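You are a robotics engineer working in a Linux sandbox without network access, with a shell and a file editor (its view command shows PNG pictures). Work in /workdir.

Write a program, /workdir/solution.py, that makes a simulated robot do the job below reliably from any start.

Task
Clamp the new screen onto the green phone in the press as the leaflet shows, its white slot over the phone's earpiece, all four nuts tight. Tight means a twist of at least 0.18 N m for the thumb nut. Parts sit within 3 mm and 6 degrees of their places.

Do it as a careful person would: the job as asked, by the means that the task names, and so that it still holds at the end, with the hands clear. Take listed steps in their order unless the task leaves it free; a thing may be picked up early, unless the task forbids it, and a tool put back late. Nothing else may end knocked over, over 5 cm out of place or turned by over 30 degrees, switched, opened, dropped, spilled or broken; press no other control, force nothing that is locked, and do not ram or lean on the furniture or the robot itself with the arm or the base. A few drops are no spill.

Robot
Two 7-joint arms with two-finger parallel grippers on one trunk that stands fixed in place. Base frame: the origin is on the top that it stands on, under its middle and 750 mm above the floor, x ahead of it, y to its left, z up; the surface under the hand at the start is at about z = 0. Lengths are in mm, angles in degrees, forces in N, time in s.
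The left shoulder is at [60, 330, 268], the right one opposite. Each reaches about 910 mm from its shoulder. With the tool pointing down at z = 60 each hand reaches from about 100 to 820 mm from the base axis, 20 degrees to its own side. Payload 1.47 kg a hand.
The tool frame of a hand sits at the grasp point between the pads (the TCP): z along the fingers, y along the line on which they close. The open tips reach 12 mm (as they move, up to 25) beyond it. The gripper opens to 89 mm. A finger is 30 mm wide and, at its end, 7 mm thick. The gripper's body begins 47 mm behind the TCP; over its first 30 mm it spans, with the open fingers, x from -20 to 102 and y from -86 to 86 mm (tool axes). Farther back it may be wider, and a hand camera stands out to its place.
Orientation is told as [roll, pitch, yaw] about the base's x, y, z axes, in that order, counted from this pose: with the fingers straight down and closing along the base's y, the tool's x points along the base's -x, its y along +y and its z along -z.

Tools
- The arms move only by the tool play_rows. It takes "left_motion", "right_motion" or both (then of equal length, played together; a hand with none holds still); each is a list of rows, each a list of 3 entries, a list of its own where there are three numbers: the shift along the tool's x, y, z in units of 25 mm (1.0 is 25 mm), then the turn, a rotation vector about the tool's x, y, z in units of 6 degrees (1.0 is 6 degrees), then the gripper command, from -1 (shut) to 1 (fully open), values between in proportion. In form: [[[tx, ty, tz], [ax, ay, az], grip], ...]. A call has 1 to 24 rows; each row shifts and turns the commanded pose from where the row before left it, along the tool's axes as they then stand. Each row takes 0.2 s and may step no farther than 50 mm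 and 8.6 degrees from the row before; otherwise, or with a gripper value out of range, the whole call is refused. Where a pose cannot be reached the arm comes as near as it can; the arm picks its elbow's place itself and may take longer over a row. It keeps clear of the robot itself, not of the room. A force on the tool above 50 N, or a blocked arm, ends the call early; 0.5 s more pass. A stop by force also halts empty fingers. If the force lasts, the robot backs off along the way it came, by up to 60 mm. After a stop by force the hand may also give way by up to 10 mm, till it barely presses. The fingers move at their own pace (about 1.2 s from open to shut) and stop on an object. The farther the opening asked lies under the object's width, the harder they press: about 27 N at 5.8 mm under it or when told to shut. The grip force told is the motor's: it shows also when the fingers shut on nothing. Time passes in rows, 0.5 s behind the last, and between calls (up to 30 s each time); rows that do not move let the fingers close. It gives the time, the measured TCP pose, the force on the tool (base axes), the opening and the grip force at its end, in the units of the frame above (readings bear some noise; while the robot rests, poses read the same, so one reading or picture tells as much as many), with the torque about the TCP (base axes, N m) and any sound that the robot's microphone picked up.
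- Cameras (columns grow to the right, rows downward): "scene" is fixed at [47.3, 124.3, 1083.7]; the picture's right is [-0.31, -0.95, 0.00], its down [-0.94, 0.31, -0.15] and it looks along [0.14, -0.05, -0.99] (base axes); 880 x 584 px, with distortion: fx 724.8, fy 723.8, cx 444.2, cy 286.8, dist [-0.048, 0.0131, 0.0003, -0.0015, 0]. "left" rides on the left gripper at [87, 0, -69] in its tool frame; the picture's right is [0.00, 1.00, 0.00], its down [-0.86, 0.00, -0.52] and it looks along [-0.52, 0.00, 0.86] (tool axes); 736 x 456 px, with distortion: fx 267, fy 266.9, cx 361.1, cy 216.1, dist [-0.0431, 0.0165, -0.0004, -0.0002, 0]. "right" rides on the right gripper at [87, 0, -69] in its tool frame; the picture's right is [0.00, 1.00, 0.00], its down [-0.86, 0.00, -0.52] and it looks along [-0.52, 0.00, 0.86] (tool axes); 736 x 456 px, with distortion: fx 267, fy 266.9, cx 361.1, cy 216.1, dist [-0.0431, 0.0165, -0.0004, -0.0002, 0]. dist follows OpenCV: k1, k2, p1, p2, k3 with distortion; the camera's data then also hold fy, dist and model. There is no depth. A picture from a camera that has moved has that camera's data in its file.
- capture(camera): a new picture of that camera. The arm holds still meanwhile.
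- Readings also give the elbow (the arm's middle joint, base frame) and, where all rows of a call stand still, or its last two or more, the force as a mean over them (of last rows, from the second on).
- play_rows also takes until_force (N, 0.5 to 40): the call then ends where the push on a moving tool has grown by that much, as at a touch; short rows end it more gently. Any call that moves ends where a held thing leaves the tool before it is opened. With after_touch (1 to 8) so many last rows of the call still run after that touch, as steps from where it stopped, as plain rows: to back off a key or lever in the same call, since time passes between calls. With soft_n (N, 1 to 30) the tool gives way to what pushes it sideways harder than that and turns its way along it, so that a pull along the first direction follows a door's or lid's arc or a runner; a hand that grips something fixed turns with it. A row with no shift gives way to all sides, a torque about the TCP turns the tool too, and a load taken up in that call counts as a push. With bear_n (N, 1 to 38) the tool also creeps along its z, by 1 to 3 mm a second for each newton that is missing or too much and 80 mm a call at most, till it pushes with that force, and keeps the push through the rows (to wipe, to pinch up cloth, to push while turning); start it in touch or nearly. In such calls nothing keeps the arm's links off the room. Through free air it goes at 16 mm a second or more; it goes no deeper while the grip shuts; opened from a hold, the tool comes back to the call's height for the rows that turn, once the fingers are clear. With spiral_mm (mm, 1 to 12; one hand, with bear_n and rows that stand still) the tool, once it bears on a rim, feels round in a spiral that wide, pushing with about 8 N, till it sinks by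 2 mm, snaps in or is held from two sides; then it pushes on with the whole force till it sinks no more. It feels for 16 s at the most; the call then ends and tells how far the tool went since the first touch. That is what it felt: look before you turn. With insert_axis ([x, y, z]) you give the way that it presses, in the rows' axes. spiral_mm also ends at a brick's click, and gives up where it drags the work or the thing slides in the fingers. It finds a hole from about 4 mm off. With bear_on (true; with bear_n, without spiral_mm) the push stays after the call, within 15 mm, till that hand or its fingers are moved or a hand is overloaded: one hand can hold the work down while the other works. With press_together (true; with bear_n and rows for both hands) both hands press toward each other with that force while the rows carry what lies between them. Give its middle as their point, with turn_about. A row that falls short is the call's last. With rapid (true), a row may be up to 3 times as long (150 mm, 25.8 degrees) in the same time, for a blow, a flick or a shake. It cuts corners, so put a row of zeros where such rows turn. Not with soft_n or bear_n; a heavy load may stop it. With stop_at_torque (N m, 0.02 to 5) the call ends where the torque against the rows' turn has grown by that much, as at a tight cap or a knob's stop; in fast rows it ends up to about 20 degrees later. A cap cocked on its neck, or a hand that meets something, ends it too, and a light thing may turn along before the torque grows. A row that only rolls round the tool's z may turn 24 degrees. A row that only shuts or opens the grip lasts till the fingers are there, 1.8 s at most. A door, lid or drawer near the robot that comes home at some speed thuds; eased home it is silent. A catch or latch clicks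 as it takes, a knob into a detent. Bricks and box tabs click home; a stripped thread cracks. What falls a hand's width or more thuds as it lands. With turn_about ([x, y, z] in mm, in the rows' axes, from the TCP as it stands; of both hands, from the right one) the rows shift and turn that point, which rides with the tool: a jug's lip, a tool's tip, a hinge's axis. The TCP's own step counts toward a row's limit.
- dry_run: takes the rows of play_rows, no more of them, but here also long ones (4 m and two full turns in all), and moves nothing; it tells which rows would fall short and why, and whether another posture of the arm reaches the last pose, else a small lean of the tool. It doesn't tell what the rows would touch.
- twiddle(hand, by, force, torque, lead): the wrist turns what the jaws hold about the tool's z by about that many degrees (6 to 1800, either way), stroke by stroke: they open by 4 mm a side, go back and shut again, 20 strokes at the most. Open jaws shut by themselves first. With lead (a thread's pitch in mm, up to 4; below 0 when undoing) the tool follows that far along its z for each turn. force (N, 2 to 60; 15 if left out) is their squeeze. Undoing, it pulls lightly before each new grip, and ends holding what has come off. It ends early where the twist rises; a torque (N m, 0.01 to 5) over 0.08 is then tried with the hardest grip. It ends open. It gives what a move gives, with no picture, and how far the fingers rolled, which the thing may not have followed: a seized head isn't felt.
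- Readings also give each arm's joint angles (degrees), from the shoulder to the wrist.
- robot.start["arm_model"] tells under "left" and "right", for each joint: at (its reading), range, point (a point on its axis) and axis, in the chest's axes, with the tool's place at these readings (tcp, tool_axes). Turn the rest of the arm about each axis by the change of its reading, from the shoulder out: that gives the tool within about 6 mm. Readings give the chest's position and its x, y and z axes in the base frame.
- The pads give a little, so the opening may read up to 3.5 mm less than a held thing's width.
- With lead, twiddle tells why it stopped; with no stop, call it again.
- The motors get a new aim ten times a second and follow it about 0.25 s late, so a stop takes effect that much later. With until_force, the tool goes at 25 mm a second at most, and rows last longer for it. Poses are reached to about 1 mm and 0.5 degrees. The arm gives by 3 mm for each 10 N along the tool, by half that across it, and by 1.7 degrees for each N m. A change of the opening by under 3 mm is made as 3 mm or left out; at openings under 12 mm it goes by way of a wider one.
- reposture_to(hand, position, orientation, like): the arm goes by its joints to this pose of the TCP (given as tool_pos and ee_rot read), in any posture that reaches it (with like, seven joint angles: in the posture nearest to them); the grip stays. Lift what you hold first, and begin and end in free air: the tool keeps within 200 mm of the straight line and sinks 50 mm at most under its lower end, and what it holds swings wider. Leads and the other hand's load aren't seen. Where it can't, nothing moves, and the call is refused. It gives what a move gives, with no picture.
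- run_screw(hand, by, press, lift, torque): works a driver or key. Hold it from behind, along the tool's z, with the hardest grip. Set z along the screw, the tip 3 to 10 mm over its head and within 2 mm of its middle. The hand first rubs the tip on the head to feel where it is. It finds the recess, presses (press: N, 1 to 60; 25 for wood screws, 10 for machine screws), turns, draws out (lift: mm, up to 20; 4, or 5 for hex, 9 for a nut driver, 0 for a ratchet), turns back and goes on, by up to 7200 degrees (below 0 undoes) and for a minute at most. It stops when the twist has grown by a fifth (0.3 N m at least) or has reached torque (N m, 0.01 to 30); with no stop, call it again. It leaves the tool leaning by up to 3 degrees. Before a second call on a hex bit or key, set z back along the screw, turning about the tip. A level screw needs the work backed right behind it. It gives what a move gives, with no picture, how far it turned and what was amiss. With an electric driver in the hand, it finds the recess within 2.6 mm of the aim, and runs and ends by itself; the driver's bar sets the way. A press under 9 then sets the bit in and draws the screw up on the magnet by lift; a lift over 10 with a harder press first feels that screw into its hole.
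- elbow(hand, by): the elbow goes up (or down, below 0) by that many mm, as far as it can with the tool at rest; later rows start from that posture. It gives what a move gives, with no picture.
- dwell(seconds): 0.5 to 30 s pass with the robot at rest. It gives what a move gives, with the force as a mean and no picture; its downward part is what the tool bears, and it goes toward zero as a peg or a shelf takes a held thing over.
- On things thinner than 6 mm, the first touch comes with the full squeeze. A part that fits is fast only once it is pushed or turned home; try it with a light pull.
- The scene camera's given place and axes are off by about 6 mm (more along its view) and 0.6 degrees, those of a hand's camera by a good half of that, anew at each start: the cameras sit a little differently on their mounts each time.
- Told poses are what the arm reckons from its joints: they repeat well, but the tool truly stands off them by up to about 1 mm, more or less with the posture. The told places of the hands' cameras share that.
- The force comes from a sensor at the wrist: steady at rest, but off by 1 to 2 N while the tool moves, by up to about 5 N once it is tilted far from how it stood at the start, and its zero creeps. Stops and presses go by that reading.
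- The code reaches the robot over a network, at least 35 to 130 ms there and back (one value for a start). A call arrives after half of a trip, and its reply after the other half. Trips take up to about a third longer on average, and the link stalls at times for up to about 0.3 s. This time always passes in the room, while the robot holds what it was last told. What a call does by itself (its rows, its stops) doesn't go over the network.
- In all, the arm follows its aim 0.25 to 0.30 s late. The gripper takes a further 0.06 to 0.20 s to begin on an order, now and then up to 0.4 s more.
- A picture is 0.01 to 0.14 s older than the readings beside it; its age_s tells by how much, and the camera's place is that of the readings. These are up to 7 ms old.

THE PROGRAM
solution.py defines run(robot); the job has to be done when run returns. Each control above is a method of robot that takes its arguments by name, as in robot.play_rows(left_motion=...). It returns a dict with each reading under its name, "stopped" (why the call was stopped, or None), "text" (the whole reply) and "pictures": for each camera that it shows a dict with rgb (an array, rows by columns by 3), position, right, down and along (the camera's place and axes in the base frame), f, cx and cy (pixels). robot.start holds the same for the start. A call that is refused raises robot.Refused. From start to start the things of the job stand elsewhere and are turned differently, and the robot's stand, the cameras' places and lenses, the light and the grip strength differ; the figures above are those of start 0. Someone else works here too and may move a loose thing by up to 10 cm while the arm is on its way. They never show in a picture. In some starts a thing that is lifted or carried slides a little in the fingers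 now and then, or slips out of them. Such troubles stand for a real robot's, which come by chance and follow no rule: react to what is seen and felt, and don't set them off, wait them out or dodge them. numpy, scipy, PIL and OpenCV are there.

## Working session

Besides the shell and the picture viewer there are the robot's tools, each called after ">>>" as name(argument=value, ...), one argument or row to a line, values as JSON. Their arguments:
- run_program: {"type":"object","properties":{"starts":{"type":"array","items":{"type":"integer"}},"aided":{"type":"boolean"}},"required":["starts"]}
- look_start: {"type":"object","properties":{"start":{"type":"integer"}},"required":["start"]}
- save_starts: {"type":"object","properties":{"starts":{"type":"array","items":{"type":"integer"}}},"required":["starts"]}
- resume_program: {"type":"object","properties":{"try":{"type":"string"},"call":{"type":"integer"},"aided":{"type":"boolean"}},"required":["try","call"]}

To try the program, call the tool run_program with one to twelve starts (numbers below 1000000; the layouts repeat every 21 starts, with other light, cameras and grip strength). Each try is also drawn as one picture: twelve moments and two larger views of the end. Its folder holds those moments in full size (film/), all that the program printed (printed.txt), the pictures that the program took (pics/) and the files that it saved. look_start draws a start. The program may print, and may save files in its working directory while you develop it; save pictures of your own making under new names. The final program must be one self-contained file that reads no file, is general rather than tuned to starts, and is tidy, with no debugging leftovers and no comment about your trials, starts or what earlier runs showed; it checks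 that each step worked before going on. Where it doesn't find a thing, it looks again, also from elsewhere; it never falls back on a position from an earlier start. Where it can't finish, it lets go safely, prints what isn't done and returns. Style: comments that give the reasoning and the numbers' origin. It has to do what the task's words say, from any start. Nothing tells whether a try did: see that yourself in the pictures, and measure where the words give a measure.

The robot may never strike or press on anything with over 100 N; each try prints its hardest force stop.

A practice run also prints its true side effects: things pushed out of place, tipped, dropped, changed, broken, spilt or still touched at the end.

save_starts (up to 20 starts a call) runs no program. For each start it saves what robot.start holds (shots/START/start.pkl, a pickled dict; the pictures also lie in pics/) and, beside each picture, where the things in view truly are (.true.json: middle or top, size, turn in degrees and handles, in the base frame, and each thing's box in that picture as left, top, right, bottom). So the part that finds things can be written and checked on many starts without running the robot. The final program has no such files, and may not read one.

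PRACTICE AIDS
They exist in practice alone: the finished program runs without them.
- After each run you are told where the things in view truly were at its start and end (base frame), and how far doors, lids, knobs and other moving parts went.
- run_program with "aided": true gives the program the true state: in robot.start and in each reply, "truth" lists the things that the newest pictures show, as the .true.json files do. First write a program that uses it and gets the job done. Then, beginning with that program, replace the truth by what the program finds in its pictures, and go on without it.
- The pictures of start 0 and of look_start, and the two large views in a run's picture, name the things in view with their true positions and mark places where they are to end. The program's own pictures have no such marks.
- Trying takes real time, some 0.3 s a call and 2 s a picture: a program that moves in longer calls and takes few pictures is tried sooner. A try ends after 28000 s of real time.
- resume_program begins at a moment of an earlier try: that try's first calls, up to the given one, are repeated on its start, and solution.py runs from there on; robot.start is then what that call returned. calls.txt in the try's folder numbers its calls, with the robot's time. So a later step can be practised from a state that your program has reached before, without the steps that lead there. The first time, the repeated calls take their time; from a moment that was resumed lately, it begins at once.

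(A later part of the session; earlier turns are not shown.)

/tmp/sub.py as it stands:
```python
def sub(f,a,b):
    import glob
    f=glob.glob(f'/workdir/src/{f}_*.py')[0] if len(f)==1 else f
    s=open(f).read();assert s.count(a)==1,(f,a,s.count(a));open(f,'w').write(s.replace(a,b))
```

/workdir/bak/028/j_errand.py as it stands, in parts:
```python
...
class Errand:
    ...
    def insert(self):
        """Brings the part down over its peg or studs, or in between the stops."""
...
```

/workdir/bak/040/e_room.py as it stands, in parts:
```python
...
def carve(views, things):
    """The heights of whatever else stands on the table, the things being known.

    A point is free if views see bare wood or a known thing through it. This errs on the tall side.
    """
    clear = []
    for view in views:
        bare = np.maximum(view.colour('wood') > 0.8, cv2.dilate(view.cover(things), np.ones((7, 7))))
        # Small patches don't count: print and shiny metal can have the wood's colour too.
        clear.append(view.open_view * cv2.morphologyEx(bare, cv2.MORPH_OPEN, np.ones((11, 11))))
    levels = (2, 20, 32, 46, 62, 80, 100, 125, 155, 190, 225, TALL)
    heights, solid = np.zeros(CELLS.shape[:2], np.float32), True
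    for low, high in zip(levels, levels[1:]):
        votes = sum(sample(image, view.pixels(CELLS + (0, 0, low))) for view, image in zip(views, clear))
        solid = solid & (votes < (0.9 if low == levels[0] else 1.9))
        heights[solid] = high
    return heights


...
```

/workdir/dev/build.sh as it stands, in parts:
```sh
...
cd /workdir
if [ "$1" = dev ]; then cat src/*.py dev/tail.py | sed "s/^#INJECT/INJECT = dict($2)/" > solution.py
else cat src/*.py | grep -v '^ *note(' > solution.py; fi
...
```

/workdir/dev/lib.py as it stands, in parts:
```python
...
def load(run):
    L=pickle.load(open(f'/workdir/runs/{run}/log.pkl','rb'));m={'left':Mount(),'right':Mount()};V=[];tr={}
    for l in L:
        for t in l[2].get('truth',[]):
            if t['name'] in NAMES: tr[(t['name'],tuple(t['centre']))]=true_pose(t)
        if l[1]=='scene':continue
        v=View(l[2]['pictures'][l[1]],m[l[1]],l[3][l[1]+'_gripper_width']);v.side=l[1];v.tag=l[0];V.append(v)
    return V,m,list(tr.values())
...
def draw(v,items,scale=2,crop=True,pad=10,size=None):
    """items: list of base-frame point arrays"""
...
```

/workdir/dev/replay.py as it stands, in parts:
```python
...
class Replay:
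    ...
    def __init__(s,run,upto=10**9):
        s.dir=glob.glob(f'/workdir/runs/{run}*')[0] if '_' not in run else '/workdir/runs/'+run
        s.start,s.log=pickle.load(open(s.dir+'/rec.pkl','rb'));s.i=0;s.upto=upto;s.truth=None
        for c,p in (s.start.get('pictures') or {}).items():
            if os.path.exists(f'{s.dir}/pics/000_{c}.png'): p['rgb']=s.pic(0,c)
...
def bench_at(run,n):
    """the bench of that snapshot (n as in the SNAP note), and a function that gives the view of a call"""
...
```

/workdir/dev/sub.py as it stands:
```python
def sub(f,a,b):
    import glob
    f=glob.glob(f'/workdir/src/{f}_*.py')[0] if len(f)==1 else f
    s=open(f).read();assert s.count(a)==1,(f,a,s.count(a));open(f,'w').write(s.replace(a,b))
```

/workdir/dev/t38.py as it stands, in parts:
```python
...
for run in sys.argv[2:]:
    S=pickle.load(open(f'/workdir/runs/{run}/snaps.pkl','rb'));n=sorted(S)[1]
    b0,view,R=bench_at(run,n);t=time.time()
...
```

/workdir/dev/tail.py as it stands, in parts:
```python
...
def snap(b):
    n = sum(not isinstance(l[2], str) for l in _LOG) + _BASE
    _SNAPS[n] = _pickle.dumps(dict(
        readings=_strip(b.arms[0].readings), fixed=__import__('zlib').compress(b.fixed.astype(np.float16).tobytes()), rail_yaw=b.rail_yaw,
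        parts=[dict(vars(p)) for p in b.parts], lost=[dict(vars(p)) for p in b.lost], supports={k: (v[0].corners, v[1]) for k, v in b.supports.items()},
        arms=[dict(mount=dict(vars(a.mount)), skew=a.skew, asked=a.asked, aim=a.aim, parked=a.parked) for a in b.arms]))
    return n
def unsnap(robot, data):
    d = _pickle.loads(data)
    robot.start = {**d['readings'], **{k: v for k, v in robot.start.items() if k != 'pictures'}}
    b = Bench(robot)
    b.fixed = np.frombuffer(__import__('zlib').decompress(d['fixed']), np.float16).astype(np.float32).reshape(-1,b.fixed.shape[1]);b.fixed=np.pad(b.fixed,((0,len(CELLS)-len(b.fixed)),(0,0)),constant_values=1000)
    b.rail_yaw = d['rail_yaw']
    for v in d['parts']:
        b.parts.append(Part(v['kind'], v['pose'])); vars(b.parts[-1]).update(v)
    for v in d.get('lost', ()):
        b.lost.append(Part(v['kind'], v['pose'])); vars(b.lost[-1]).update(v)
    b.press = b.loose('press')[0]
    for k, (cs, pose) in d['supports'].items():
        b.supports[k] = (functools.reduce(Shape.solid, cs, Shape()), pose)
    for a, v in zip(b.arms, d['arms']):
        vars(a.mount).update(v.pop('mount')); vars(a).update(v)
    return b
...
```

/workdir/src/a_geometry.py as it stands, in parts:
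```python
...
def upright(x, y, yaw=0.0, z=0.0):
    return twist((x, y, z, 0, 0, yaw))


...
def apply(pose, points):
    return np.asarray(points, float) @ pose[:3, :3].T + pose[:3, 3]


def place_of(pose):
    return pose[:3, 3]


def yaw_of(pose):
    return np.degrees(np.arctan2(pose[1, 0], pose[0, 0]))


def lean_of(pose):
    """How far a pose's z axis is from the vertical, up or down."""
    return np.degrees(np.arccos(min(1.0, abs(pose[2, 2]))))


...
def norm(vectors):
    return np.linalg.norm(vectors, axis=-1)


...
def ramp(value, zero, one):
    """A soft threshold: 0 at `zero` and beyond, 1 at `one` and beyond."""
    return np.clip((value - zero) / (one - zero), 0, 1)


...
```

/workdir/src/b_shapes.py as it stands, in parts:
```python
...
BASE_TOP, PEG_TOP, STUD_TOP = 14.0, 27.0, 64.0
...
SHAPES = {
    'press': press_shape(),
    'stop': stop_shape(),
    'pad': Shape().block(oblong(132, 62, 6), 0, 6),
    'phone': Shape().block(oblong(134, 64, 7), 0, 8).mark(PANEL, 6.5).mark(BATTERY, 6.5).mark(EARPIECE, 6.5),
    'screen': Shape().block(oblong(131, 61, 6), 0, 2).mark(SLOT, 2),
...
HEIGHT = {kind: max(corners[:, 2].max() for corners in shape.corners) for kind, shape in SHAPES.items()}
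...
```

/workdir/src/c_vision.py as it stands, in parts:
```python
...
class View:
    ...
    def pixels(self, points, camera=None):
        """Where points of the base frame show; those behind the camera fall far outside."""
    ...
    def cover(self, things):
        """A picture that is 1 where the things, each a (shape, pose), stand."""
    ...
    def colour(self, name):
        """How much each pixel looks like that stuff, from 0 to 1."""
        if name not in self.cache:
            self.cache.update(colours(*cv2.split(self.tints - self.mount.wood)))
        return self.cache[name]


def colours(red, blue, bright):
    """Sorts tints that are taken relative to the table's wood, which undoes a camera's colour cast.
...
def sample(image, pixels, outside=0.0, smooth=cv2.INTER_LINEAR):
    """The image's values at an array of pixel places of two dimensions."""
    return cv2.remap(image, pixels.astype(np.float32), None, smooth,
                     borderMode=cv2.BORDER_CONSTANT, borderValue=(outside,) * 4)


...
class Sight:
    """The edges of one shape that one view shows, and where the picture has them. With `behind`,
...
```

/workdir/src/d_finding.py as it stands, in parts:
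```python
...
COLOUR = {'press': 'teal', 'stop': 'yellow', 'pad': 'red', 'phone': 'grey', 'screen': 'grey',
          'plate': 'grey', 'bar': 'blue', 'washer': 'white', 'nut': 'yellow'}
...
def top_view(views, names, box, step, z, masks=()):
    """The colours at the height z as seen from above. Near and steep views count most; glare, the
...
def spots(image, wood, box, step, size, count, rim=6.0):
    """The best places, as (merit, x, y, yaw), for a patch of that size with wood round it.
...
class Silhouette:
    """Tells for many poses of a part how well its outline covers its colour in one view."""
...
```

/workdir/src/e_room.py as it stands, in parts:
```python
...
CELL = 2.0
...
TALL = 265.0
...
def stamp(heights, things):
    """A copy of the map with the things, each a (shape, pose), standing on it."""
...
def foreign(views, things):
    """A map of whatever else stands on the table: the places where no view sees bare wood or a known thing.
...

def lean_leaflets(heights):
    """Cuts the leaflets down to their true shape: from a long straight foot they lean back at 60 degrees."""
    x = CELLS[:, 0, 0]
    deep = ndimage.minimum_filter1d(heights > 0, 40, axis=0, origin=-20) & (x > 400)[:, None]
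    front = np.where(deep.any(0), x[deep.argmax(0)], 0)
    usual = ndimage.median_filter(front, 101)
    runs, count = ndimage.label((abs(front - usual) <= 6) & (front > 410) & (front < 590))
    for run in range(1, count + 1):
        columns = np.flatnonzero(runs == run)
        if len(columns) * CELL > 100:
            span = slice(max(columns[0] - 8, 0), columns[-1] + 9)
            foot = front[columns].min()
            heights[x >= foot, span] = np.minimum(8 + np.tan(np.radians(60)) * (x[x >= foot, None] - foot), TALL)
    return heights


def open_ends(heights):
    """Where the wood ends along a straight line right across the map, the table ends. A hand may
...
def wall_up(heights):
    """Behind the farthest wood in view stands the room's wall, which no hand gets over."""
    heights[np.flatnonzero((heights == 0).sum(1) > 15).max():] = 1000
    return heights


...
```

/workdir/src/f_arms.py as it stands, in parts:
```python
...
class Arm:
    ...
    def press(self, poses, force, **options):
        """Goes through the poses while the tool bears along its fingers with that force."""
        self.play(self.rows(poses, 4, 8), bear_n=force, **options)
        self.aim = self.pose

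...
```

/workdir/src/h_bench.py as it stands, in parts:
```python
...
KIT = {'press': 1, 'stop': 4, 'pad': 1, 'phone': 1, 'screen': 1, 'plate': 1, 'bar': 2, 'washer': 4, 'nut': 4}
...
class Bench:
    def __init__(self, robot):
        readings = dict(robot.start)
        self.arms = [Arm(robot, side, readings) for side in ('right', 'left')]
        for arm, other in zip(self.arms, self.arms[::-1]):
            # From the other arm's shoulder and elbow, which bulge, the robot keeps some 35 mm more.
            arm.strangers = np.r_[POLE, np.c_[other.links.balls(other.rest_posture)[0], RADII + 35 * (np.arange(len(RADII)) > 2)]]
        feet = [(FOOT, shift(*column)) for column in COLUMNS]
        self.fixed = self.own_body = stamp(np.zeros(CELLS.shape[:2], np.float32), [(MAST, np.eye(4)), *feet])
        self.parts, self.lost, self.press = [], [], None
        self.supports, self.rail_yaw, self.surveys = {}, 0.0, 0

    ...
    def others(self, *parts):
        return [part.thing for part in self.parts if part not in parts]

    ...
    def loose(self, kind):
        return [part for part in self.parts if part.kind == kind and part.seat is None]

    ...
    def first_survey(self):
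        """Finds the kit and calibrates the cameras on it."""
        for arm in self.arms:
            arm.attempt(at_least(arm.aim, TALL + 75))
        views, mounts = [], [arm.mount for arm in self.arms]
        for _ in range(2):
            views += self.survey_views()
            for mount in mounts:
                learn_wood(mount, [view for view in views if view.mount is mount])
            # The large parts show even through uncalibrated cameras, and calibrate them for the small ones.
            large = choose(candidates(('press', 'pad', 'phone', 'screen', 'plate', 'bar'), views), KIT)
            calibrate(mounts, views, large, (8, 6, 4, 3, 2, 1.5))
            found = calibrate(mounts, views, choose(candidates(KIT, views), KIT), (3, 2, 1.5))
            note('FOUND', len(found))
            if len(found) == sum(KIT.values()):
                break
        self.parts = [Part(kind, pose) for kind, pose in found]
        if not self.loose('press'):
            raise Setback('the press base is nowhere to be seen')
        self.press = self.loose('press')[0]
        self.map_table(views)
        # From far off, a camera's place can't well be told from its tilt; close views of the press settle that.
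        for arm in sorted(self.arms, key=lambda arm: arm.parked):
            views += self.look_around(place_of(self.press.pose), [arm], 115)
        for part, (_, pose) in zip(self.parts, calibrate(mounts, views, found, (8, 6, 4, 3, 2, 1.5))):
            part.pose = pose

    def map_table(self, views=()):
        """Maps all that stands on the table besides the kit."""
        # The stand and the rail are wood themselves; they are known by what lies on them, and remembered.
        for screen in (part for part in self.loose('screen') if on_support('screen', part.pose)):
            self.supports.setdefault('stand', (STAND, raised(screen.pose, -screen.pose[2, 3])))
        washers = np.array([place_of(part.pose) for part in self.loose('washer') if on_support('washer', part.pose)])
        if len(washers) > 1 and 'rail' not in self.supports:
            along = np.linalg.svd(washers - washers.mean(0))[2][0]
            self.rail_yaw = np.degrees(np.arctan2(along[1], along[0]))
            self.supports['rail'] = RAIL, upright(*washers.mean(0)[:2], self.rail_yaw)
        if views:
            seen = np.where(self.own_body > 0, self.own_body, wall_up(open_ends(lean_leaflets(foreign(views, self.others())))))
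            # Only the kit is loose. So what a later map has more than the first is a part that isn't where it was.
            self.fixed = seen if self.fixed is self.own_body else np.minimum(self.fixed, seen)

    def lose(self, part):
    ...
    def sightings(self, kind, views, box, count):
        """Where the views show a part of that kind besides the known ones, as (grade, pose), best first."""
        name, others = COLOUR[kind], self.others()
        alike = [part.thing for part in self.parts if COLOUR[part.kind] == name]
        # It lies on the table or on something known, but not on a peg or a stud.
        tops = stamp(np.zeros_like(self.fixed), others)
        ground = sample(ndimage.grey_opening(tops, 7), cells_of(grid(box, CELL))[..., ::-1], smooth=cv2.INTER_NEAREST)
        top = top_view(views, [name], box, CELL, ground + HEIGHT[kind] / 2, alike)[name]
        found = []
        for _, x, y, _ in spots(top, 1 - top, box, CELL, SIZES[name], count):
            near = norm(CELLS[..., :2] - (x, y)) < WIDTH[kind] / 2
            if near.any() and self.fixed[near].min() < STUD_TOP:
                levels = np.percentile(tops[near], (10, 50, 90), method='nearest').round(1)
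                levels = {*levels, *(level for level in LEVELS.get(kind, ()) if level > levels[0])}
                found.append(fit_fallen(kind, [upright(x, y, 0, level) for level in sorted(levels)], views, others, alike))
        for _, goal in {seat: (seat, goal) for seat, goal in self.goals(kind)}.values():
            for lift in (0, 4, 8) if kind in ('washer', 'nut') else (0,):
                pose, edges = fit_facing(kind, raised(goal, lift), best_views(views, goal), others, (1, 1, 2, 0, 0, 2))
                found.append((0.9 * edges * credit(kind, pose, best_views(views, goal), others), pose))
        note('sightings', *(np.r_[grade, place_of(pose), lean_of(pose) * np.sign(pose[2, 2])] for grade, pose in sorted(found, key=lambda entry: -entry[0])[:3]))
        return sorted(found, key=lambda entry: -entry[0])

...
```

View /tmp/v.png

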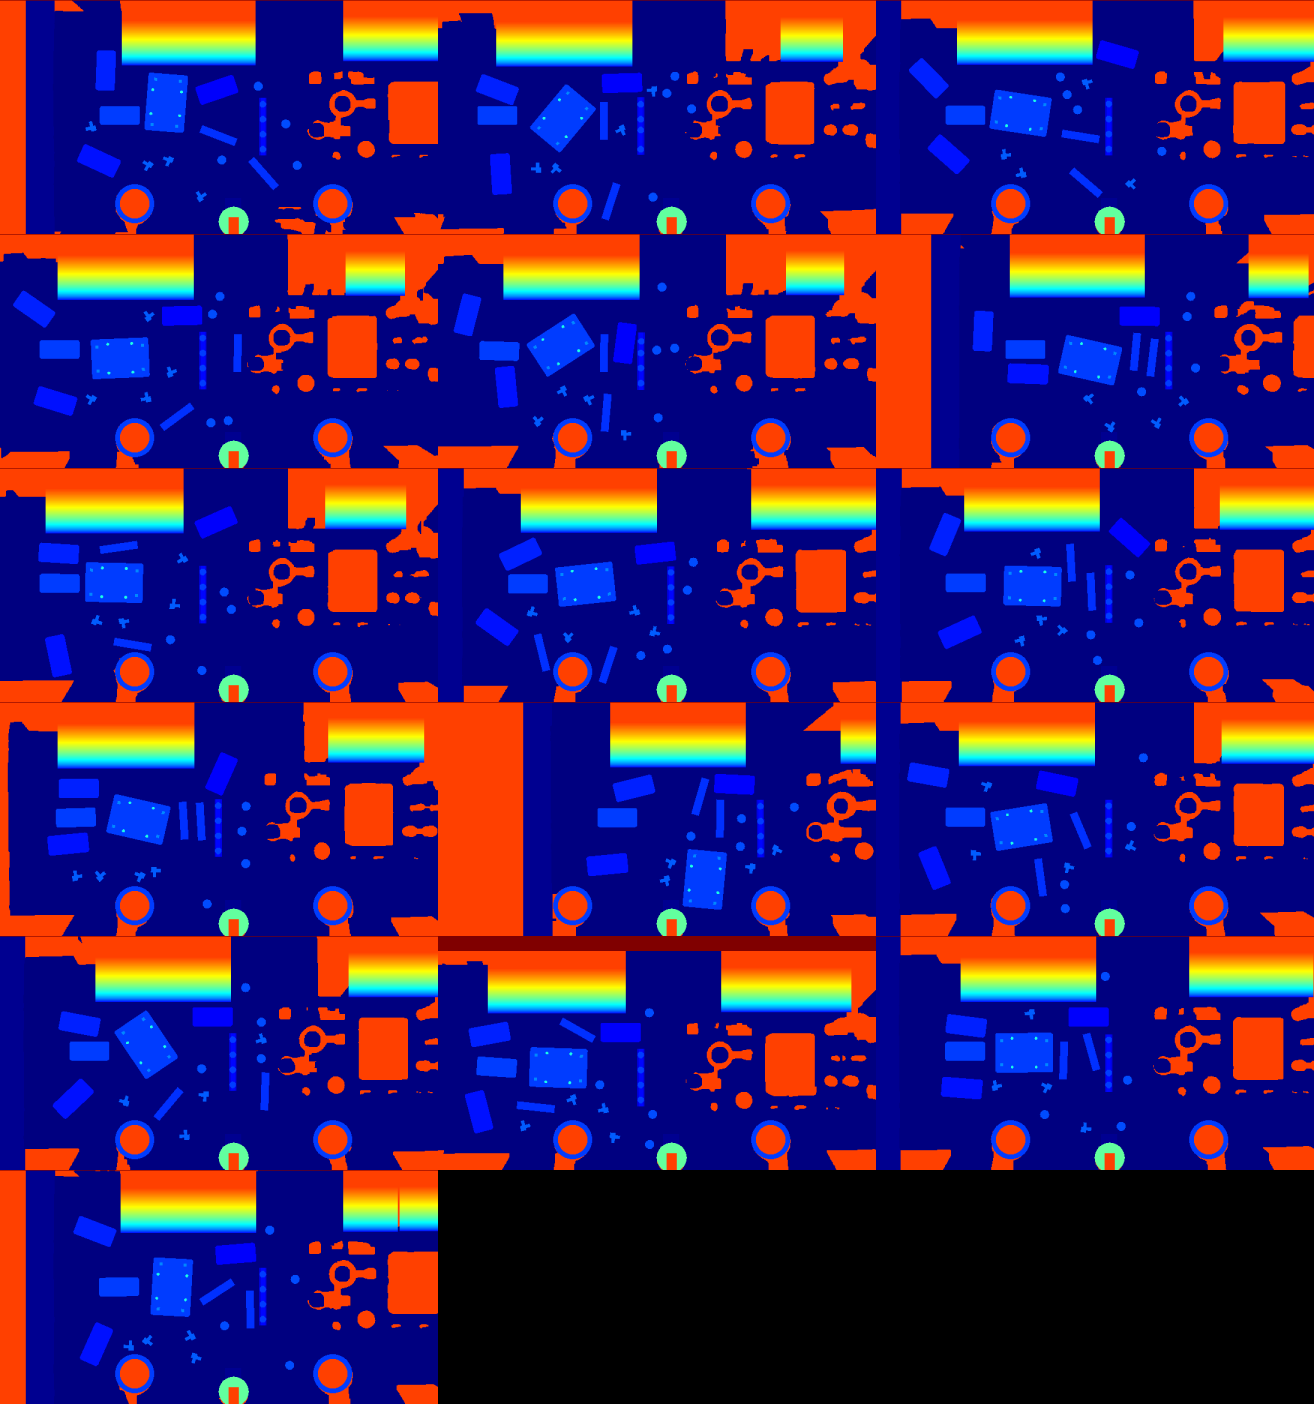

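```bash
cd /workdir; cp bak/040/e_room.py bak/040/h_bench.py src/; python3 - <<'E'
import sys,re; sys.path.insert(0,'dev')
from sub import sub
sub('e','''    A point is free if views see bare wood or a known thing through it. This errs on the tall side.
''','''    A point is free if views see bare wood or a known thing through it.
''')
sub('e','''def lean_leaflets(heights):''','''def wary(heights, things):
    """Shiny metal mirrors the wood, so carving can cut a tall thing short. The heights are trusted only
    where a hand has to go, within 120 mm of the things; elsewhere all that stands counts as TALL."""
    far = ndimage.distance_transform_edt(stamp(np.zeros_like(heights), things) == 0) * CELL > 120
    return np.where(far & (heights > 0), TALL, heights).astype(np.float32)


def lean_leaflets(heights):''')
sub('h','''        if views:
            seen = np.where(self.own_body > 0, self.own_body, wall_up(open_ends(lean_leaflets(carve(views, self.others())))))
            # Only the kit is loose. So what a later map has more than the first is a part that isn't where it was.
            self.fixed = seen if self.fixed is self.own_body else np.minimum(self.fixed, seen)
''','''        if views:
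            # What a later survey shows more than the first is only a part that isn't where it was.
            self.foreign = np.minimum(self.foreign, carve(views, self.others()))
        self.fixed = np.where(self.own_body > 0, self.own_body, wall_up(open_ends(lean_leaflets(wary(self.foreign, self.others())))))
''')
sub('h','''        self.parts, self.lost, self.press = [], [], None
''','''        self.foreign = np.full_like(self.fixed, TALL)
        self.parts, self.lost, self.unseen, self.press = [], [], (), None
''')
sub('h','''        if not self.loose('press'):
''','''        self.unseen = [kind for kind in KIT if len(self.loose(kind)) < KIT[kind]]
        if not self.loose('press'):
''')
sub('h','''            if near.any() and self.fixed[near].min() < STUD_TOP:
''','''            # What stood there besides the kit from the first is another's, unless the first survey missed a part.
            if near.any() and np.median(self.foreign[near & (self.own_body == 0)].tolist() or 0) < (STUD_TOP if kind in self.unseen else 1):
''')
for f in ('dev/replay.py','dev/tail.py'):
    s=open(f).read()
    s=s.replace("constant_values=1000)","constant_values=1000);b.foreign=np.frombuffer(__import__('zlib').decompress(d['foreign']),np.float16).astype(np.float32).reshape(b.fixed.shape) if 'foreign' in d else np.where(b.fixed>=1,np.minimum(b.fixed,TALL),0)*(b.own_body==0)")
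    s=s.replace("rail_yaw=b.rail_yaw,","rail_yaw=b.rail_yaw, foreign=__import__('zlib').compress(b.foreign.astype(np.float16).tobytes()),")
    open(f,'w').write(s)
E
cd dev; export OMP_NUM_THREADS=1
(python3 t38.py /tmp/v.png $(head -9 /tmp/l.txt) > /tmp/a.txt 2>&1 & python3 t38.py /tmp/w.png $(tail -n +10 /tmp/l.txt) > /tmp/b.txt 2>&1; wait); cat /tmp/a.txt /tmp/b.txt | awk '{printf "%s w%s d%s; ",$1,$5,$7}'; time python3 t11.py | cut -c1-210
```

```text
036_start210 w738.0 d5; 041_start232 w738.0 d0; 036_start212 w738.0 d65; 036_start213 w738.0 d39; 036_start214 w738.0 d78; 041_start237 w738.0 d0; 037_start217 w738.0 d190; 037_start218 w738.0 d70; 041_start240 w738.0 d0; 037_start220 w738.0 d69; 041_start243 w738.0 d0; 037_start223 w738.0 d10; 037_start225 w738.0 d3; 035_start165 w690.0 d351; 037_start229 w738.0 d3; 032_start146 w738.0 d84; 21:lrr*rr*llllllllllll*l t23
22:rl*l*llllll NOWAYbar[68 203]r  R:bar[68 204]r c5.3 L45 q1 lllllll*l*l t23
2:rr*l R:stop[154 287]r c4.7 L30 q8 lllllllllrlllrl t20
3:rl*l*lllll*l*lllrlllr*l t22
4:*l*r R:stop[190 285]l c4.3 L30 q-4 l R:stop[107 448]l c4.0 L30 q-2 l R:pad[375 156]r c6.4 L15 TIGHT q4 lllll R:bar[143 219]r c4.4 L15 q8 lllllllll t25
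5:lll*ll*llll R:bar[178 225]r c4.3 L15 q11 lllllll*l*l t22
6:rl*l*ll R:phone[275 272]r c4.9 L0 TIGHT q1 rrlllllllllrr t24
7:lr*l*llllll R:bar[149 338]l c13.4 L45 q-97 llllllll*l t24
8:rrl R:stop[169 346]r c5.0 L30 q16 lllll R:bar[123 433]l c4.9 L30 q-23 l R:bar[84 212]r c5.4 L30 q7 lllrrrrrl t23
9:rrl R:stop[168 293]r c7.7 L45 q14 rr*lllllllrrrrr*l t22
10:l R:stop[179 268]r c4.8 L30 q10 l R:stop[152 446]l c4.8 L30 q-80 l R:stop[160 307]r c6.4 L45 q14 lllllllllrlllr*l t23
11:rrlll R:phone[187 268]r c4.4 L15 q4 rrlllllllllrr t20
33: SWEEP[0 0 0 3] lll* D:stop[190 -12]r c6.2 L0 q-1 l*llllllll D:washer[242 -297]l c5.6 L0 q3 lll* D:nut[328 -248]l c5.8 L0 q4  t124
13:rrl* D:stop[289 505]l c5.1 L0 q-2 rllll*rrrrlllrr t59
14:rl*l R:stop[130 228]r c4.7 L15 q4 ll R:phone[283 486]l c6.9 L15 q1 lllrlllllllll t22
15:rl*l*r R:pad[469 69]r c4.2 L0 TIGHT q-0 rllllrrrlllllr t20
16:rrl*ll*llllllllllll*l t20
17:r*r*r R:stop[42 227]l c5.9 L30 q57 *rr R:phone[179 446]l c4.6 L30 q56 llllrrrrrrrrr t22
18:*r*r R:stop[201 329]r c4.2 L15 q4 l*llllll*lllr*llrl R:nut[43 74]r c4.9 L45 q-6  NOPARK l t29
19:lrl*lllllllllrrr*r*r*l t19
20:rr*r R:stop[147 342]l c8.4 L45 q99 rr R:phone[159 458]l c5.1 L30 q-43 llllllllllll*l t19
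real	5m26.160s
user	10m32.628s
sys	0m5.395s
```

View /tmp/v.png

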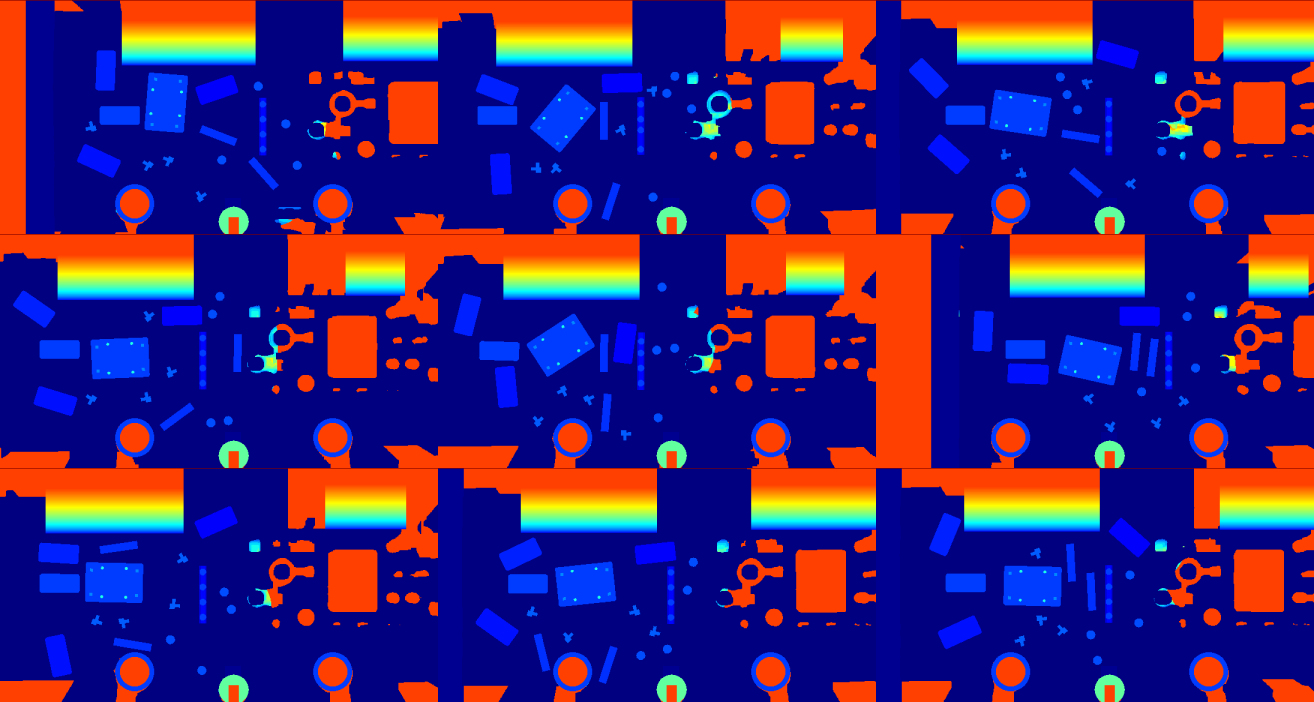

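```bash
cd /workdir/dev; export OMP_NUM_THREADS=1; cat > t40.py <<'E'
from replay import *
rows=[]
for run,n in(('041_start240',268),('041_start240',272),('041_start232',218),('041_start237',357),('041_start237',359)):
    S=sorted(pickle.load(open(f'/workdir/runs/{run}/snaps.pkl','rb')))
    b,view,R=bench_at(run,max(s for s in S if s<n));v=view(n)
    c=v.pixels(apply(b.press.pose,(0,0,35)));r=120*267/norm(place_of(v.pose)-apply(b.press.pose,(0,0,35)))
    M=np.array([[130/r,0,130-c[0]*130/r],[0,130/r,130-c[1]*130/r]]);w=lambda im:cv2.warpAffine(im,M,(260,260))
    g=lambda x:np.repeat((np.clip(w(x.astype(np.float32)),0,1)*255).astype(np.uint8)[...,None],3,2)
    t=v.tints-v.mount.wood
    rows.append(np.hstack([w(v.rgb)[...,::-1],g(v.colour('teal')),g(v.colour('dark')),g(v.colour('white')),g(t[...,0]+1.2),g((t[...,2]+3)/4.5)]))
cv2.imwrite('/tmp/v.png',np.vstack(rows))
E
python3 t40.py
```

```text
(no output)
```

View /tmp/v.png

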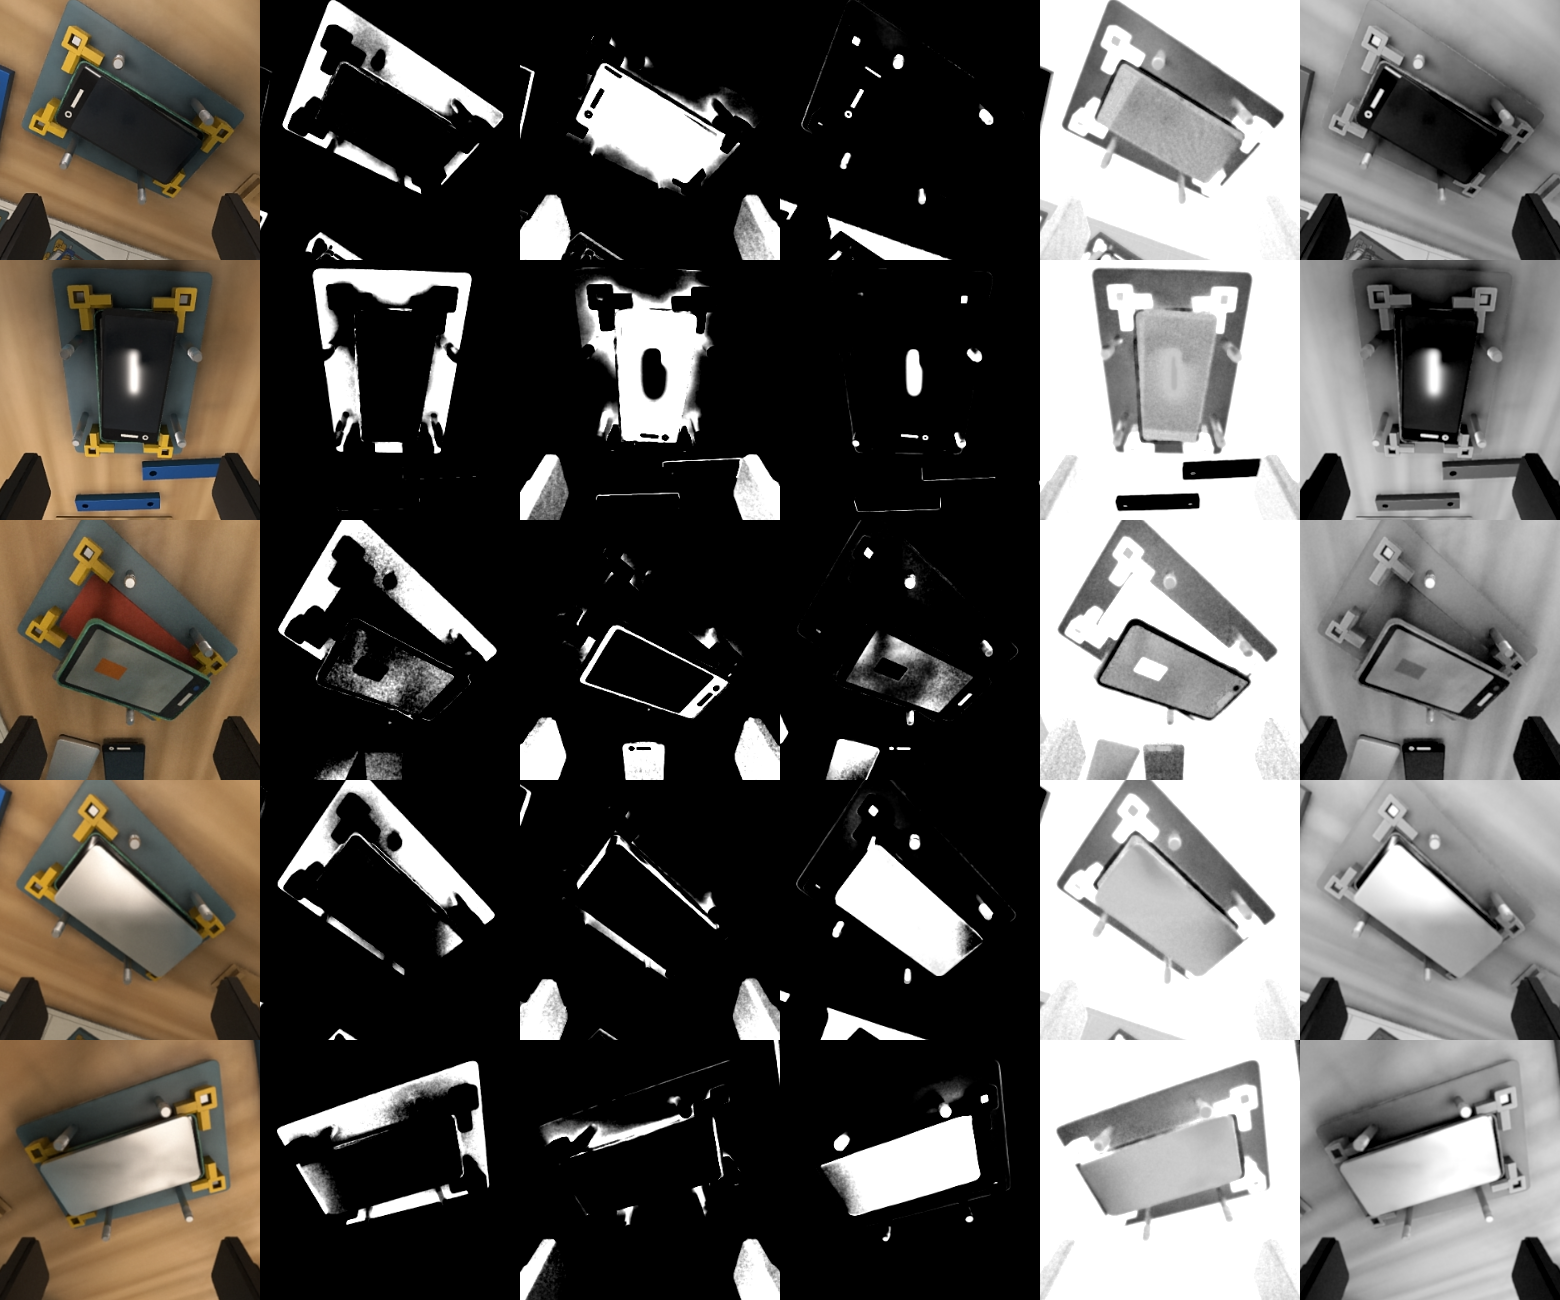

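```bash
cd /workdir; python3 - <<'E'
import sys,re; sys.path.insert(0,'dev')
from sub import sub
sub('c','''    found = {
        'wood': wood,''','''    neutral, dark = grey * ramp(red, -0.8, -0.62), ramp(bright, -1.0, -1.6)
    found = {
        'wood': wood,''')
sub('c','''        'dark': grey * ramp(bright, -1.0, -1.6),''','''        'dark': grey * dark,''')
sub('c','''        'grey': np.maximum(grey, orange),
''','''        'grey': np.maximum(grey, orange),
        # On the press, the grey parts have to be told from its base and from each other. Glass may glare.
        'phone': np.maximum(neutral, orange),
        'screen': neutral * (1 + dark) / 2,
        'plate': neutral * (1 - dark),
''')
sub('c','''    def colour(self, name):
        """How much each pixel looks like that stuff, from 0 to 1."""
        if name not in self.cache:
            self.cache.update(colours(*cv2.split(self.tints - self.mount.wood)))
        return self.cache[name]
''','''    def colour(self, name):
        """How much each pixel looks like that stuff, from 0 to 1."""
        if name not in self.cache:
            self.cache.update(colours(*cv2.split(self.tints - self.mount.wood)))
        return self.cache[name]

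    def seek_colour(self, kind, press):
        """Makes the colour 'sought' that of a kind, the stricter one where the view shows the press."""
        plain = self.colour(COLOUR[kind])
        self.cache['sought'] = np.where(self.cover(press) > 0, self.cache.get(kind, plain), plain)
''')
sub('d','''    def __init__(self, view, kind, pose, others=(), room=20.0):''','''    def __init__(self, view, kind, colour, pose, others=(), room=20.0):''')
sub('d','sample(view.colour(COLOUR[kind]), patch)','sample(view.colour(colour), patch)')
sub('d','Silhouette(view, kind, pose, others) for','Silhouette(view, kind, COLOUR[kind], pose, others) for')
sub('d','Silhouette(view, kind, places[0], alike, 30)',"Silhouette(view, kind, 'sought', places[0], alike, 30)")
sub('h','''        name, others = COLOUR[kind], self.others()
        alike = [part.thing for part in self.parts if COLOUR[part.kind] == name]
''','''        name, others = COLOUR[kind], self.others()
        press = [part.thing for part in self.parts if part is self.press or part.seat is not None]
        alike = [part.thing for part in self.parts if COLOUR[part.kind] == name and (part.seat is None or name != 'grey')]
        for view in views:
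            view.seek_colour(kind, press)
''')
sub('h',"top_view(views, [name], box, CELL, ground + HEIGHT[kind] / 2, alike)[name]","top_view(views, ['sought'], box, CELL, ground + HEIGHT[kind] / 2, alike)['sought']")
sub('h',"for _, x, y, _ in spots(top, 1 - top","for _, x, y, yaw in spots(top, 1 - top")
sub('h',"[upright(x, y, 0, level) for level","[upright(x, y, yaw, level) for level")
E
cd dev; export OMP_NUM_THREADS=1; cat > t41.py <<'E'
# t41.py RUN:snap ... : redo the look that follows that snapshot and draw the best fit
from replay import *
import time
ims=[]
for spec in sys.argv[1:]:
    run,n=spec.split(':');n=int(n);off=min(pickle.load(open(f'/workdir/runs/{run}/snaps.pkl','rb')))
    b,view,R=bench_at(run,n);V=[view(i) for i in range(n-off+1,min(n-off+16,len(R.log)+1)) if R.log[i-1][0]=='capture'][:3];part=b.lost[-1];t=time.time()
    S=b.sightings(part.kind,V,np.repeat(place_of(part.pose)[:2],2)+(-170,170,-170,170),5)
    print(spec,part.kind,*['%.2f %s %.0f y%.0f'%(g,apply(p,(0,0,HEIGHT[part.kind]/2)).round(),lean_of(p),yaw_of(p)) for g,p in S[:3]],'%.0fs'%(time.time()-t),sep=' | ')
    for v in V[:2]:
        if S:
            s=Sight(v,SHAPES[part.kind],S[0][1],b.others());im=draw(v,[apply(S[0][1],s.points if len(s.points) else np.zeros((1,3)))],3,pad=25,size=380)
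            ims.append(np.pad(im,((0,380-im.shape[0]),(0,380-im.shape[1]),(0,0))))
while len(ims)%4: ims.append(ims[0]*0)
cv2.imwrite('/tmp/v.png',np.vstack([np.hstack(ims[i:i+4]) for i in range(0,len(ims),4)])[...,::-1])
E
python3 t41.py 041_start240:265 041_start232:215 041_start237:354 041_start243:213
```

```text
Traceback (most recent call last):
  File "/workdir/dev/t41.py", line 7, in <module>
    b,view,R=bench_at(run,n);V=[view(i) for i in range(n-off+1,min(n-off+16,len(R.log)+1)) if R.log[i-1][0]=='capture'][:3];part=b.lost[-1];t=time.time()
             ~~~~~~~~^^^^^^^
  File "/workdir/dev/replay.py", line 43, in bench_at
    R=Replay(run);d=pickle.loads(pickle.load(open(R.dir+'/snaps.pkl','rb'))[n]);R.start={**d['readings'],**R.start} if 'arm_model' not in R.start else R.start
                                 ~~~~~~~~~~~~~~~~~~~~~~~~~~~~~~~~~~~~~~~~~~^^^
KeyError: 265
```

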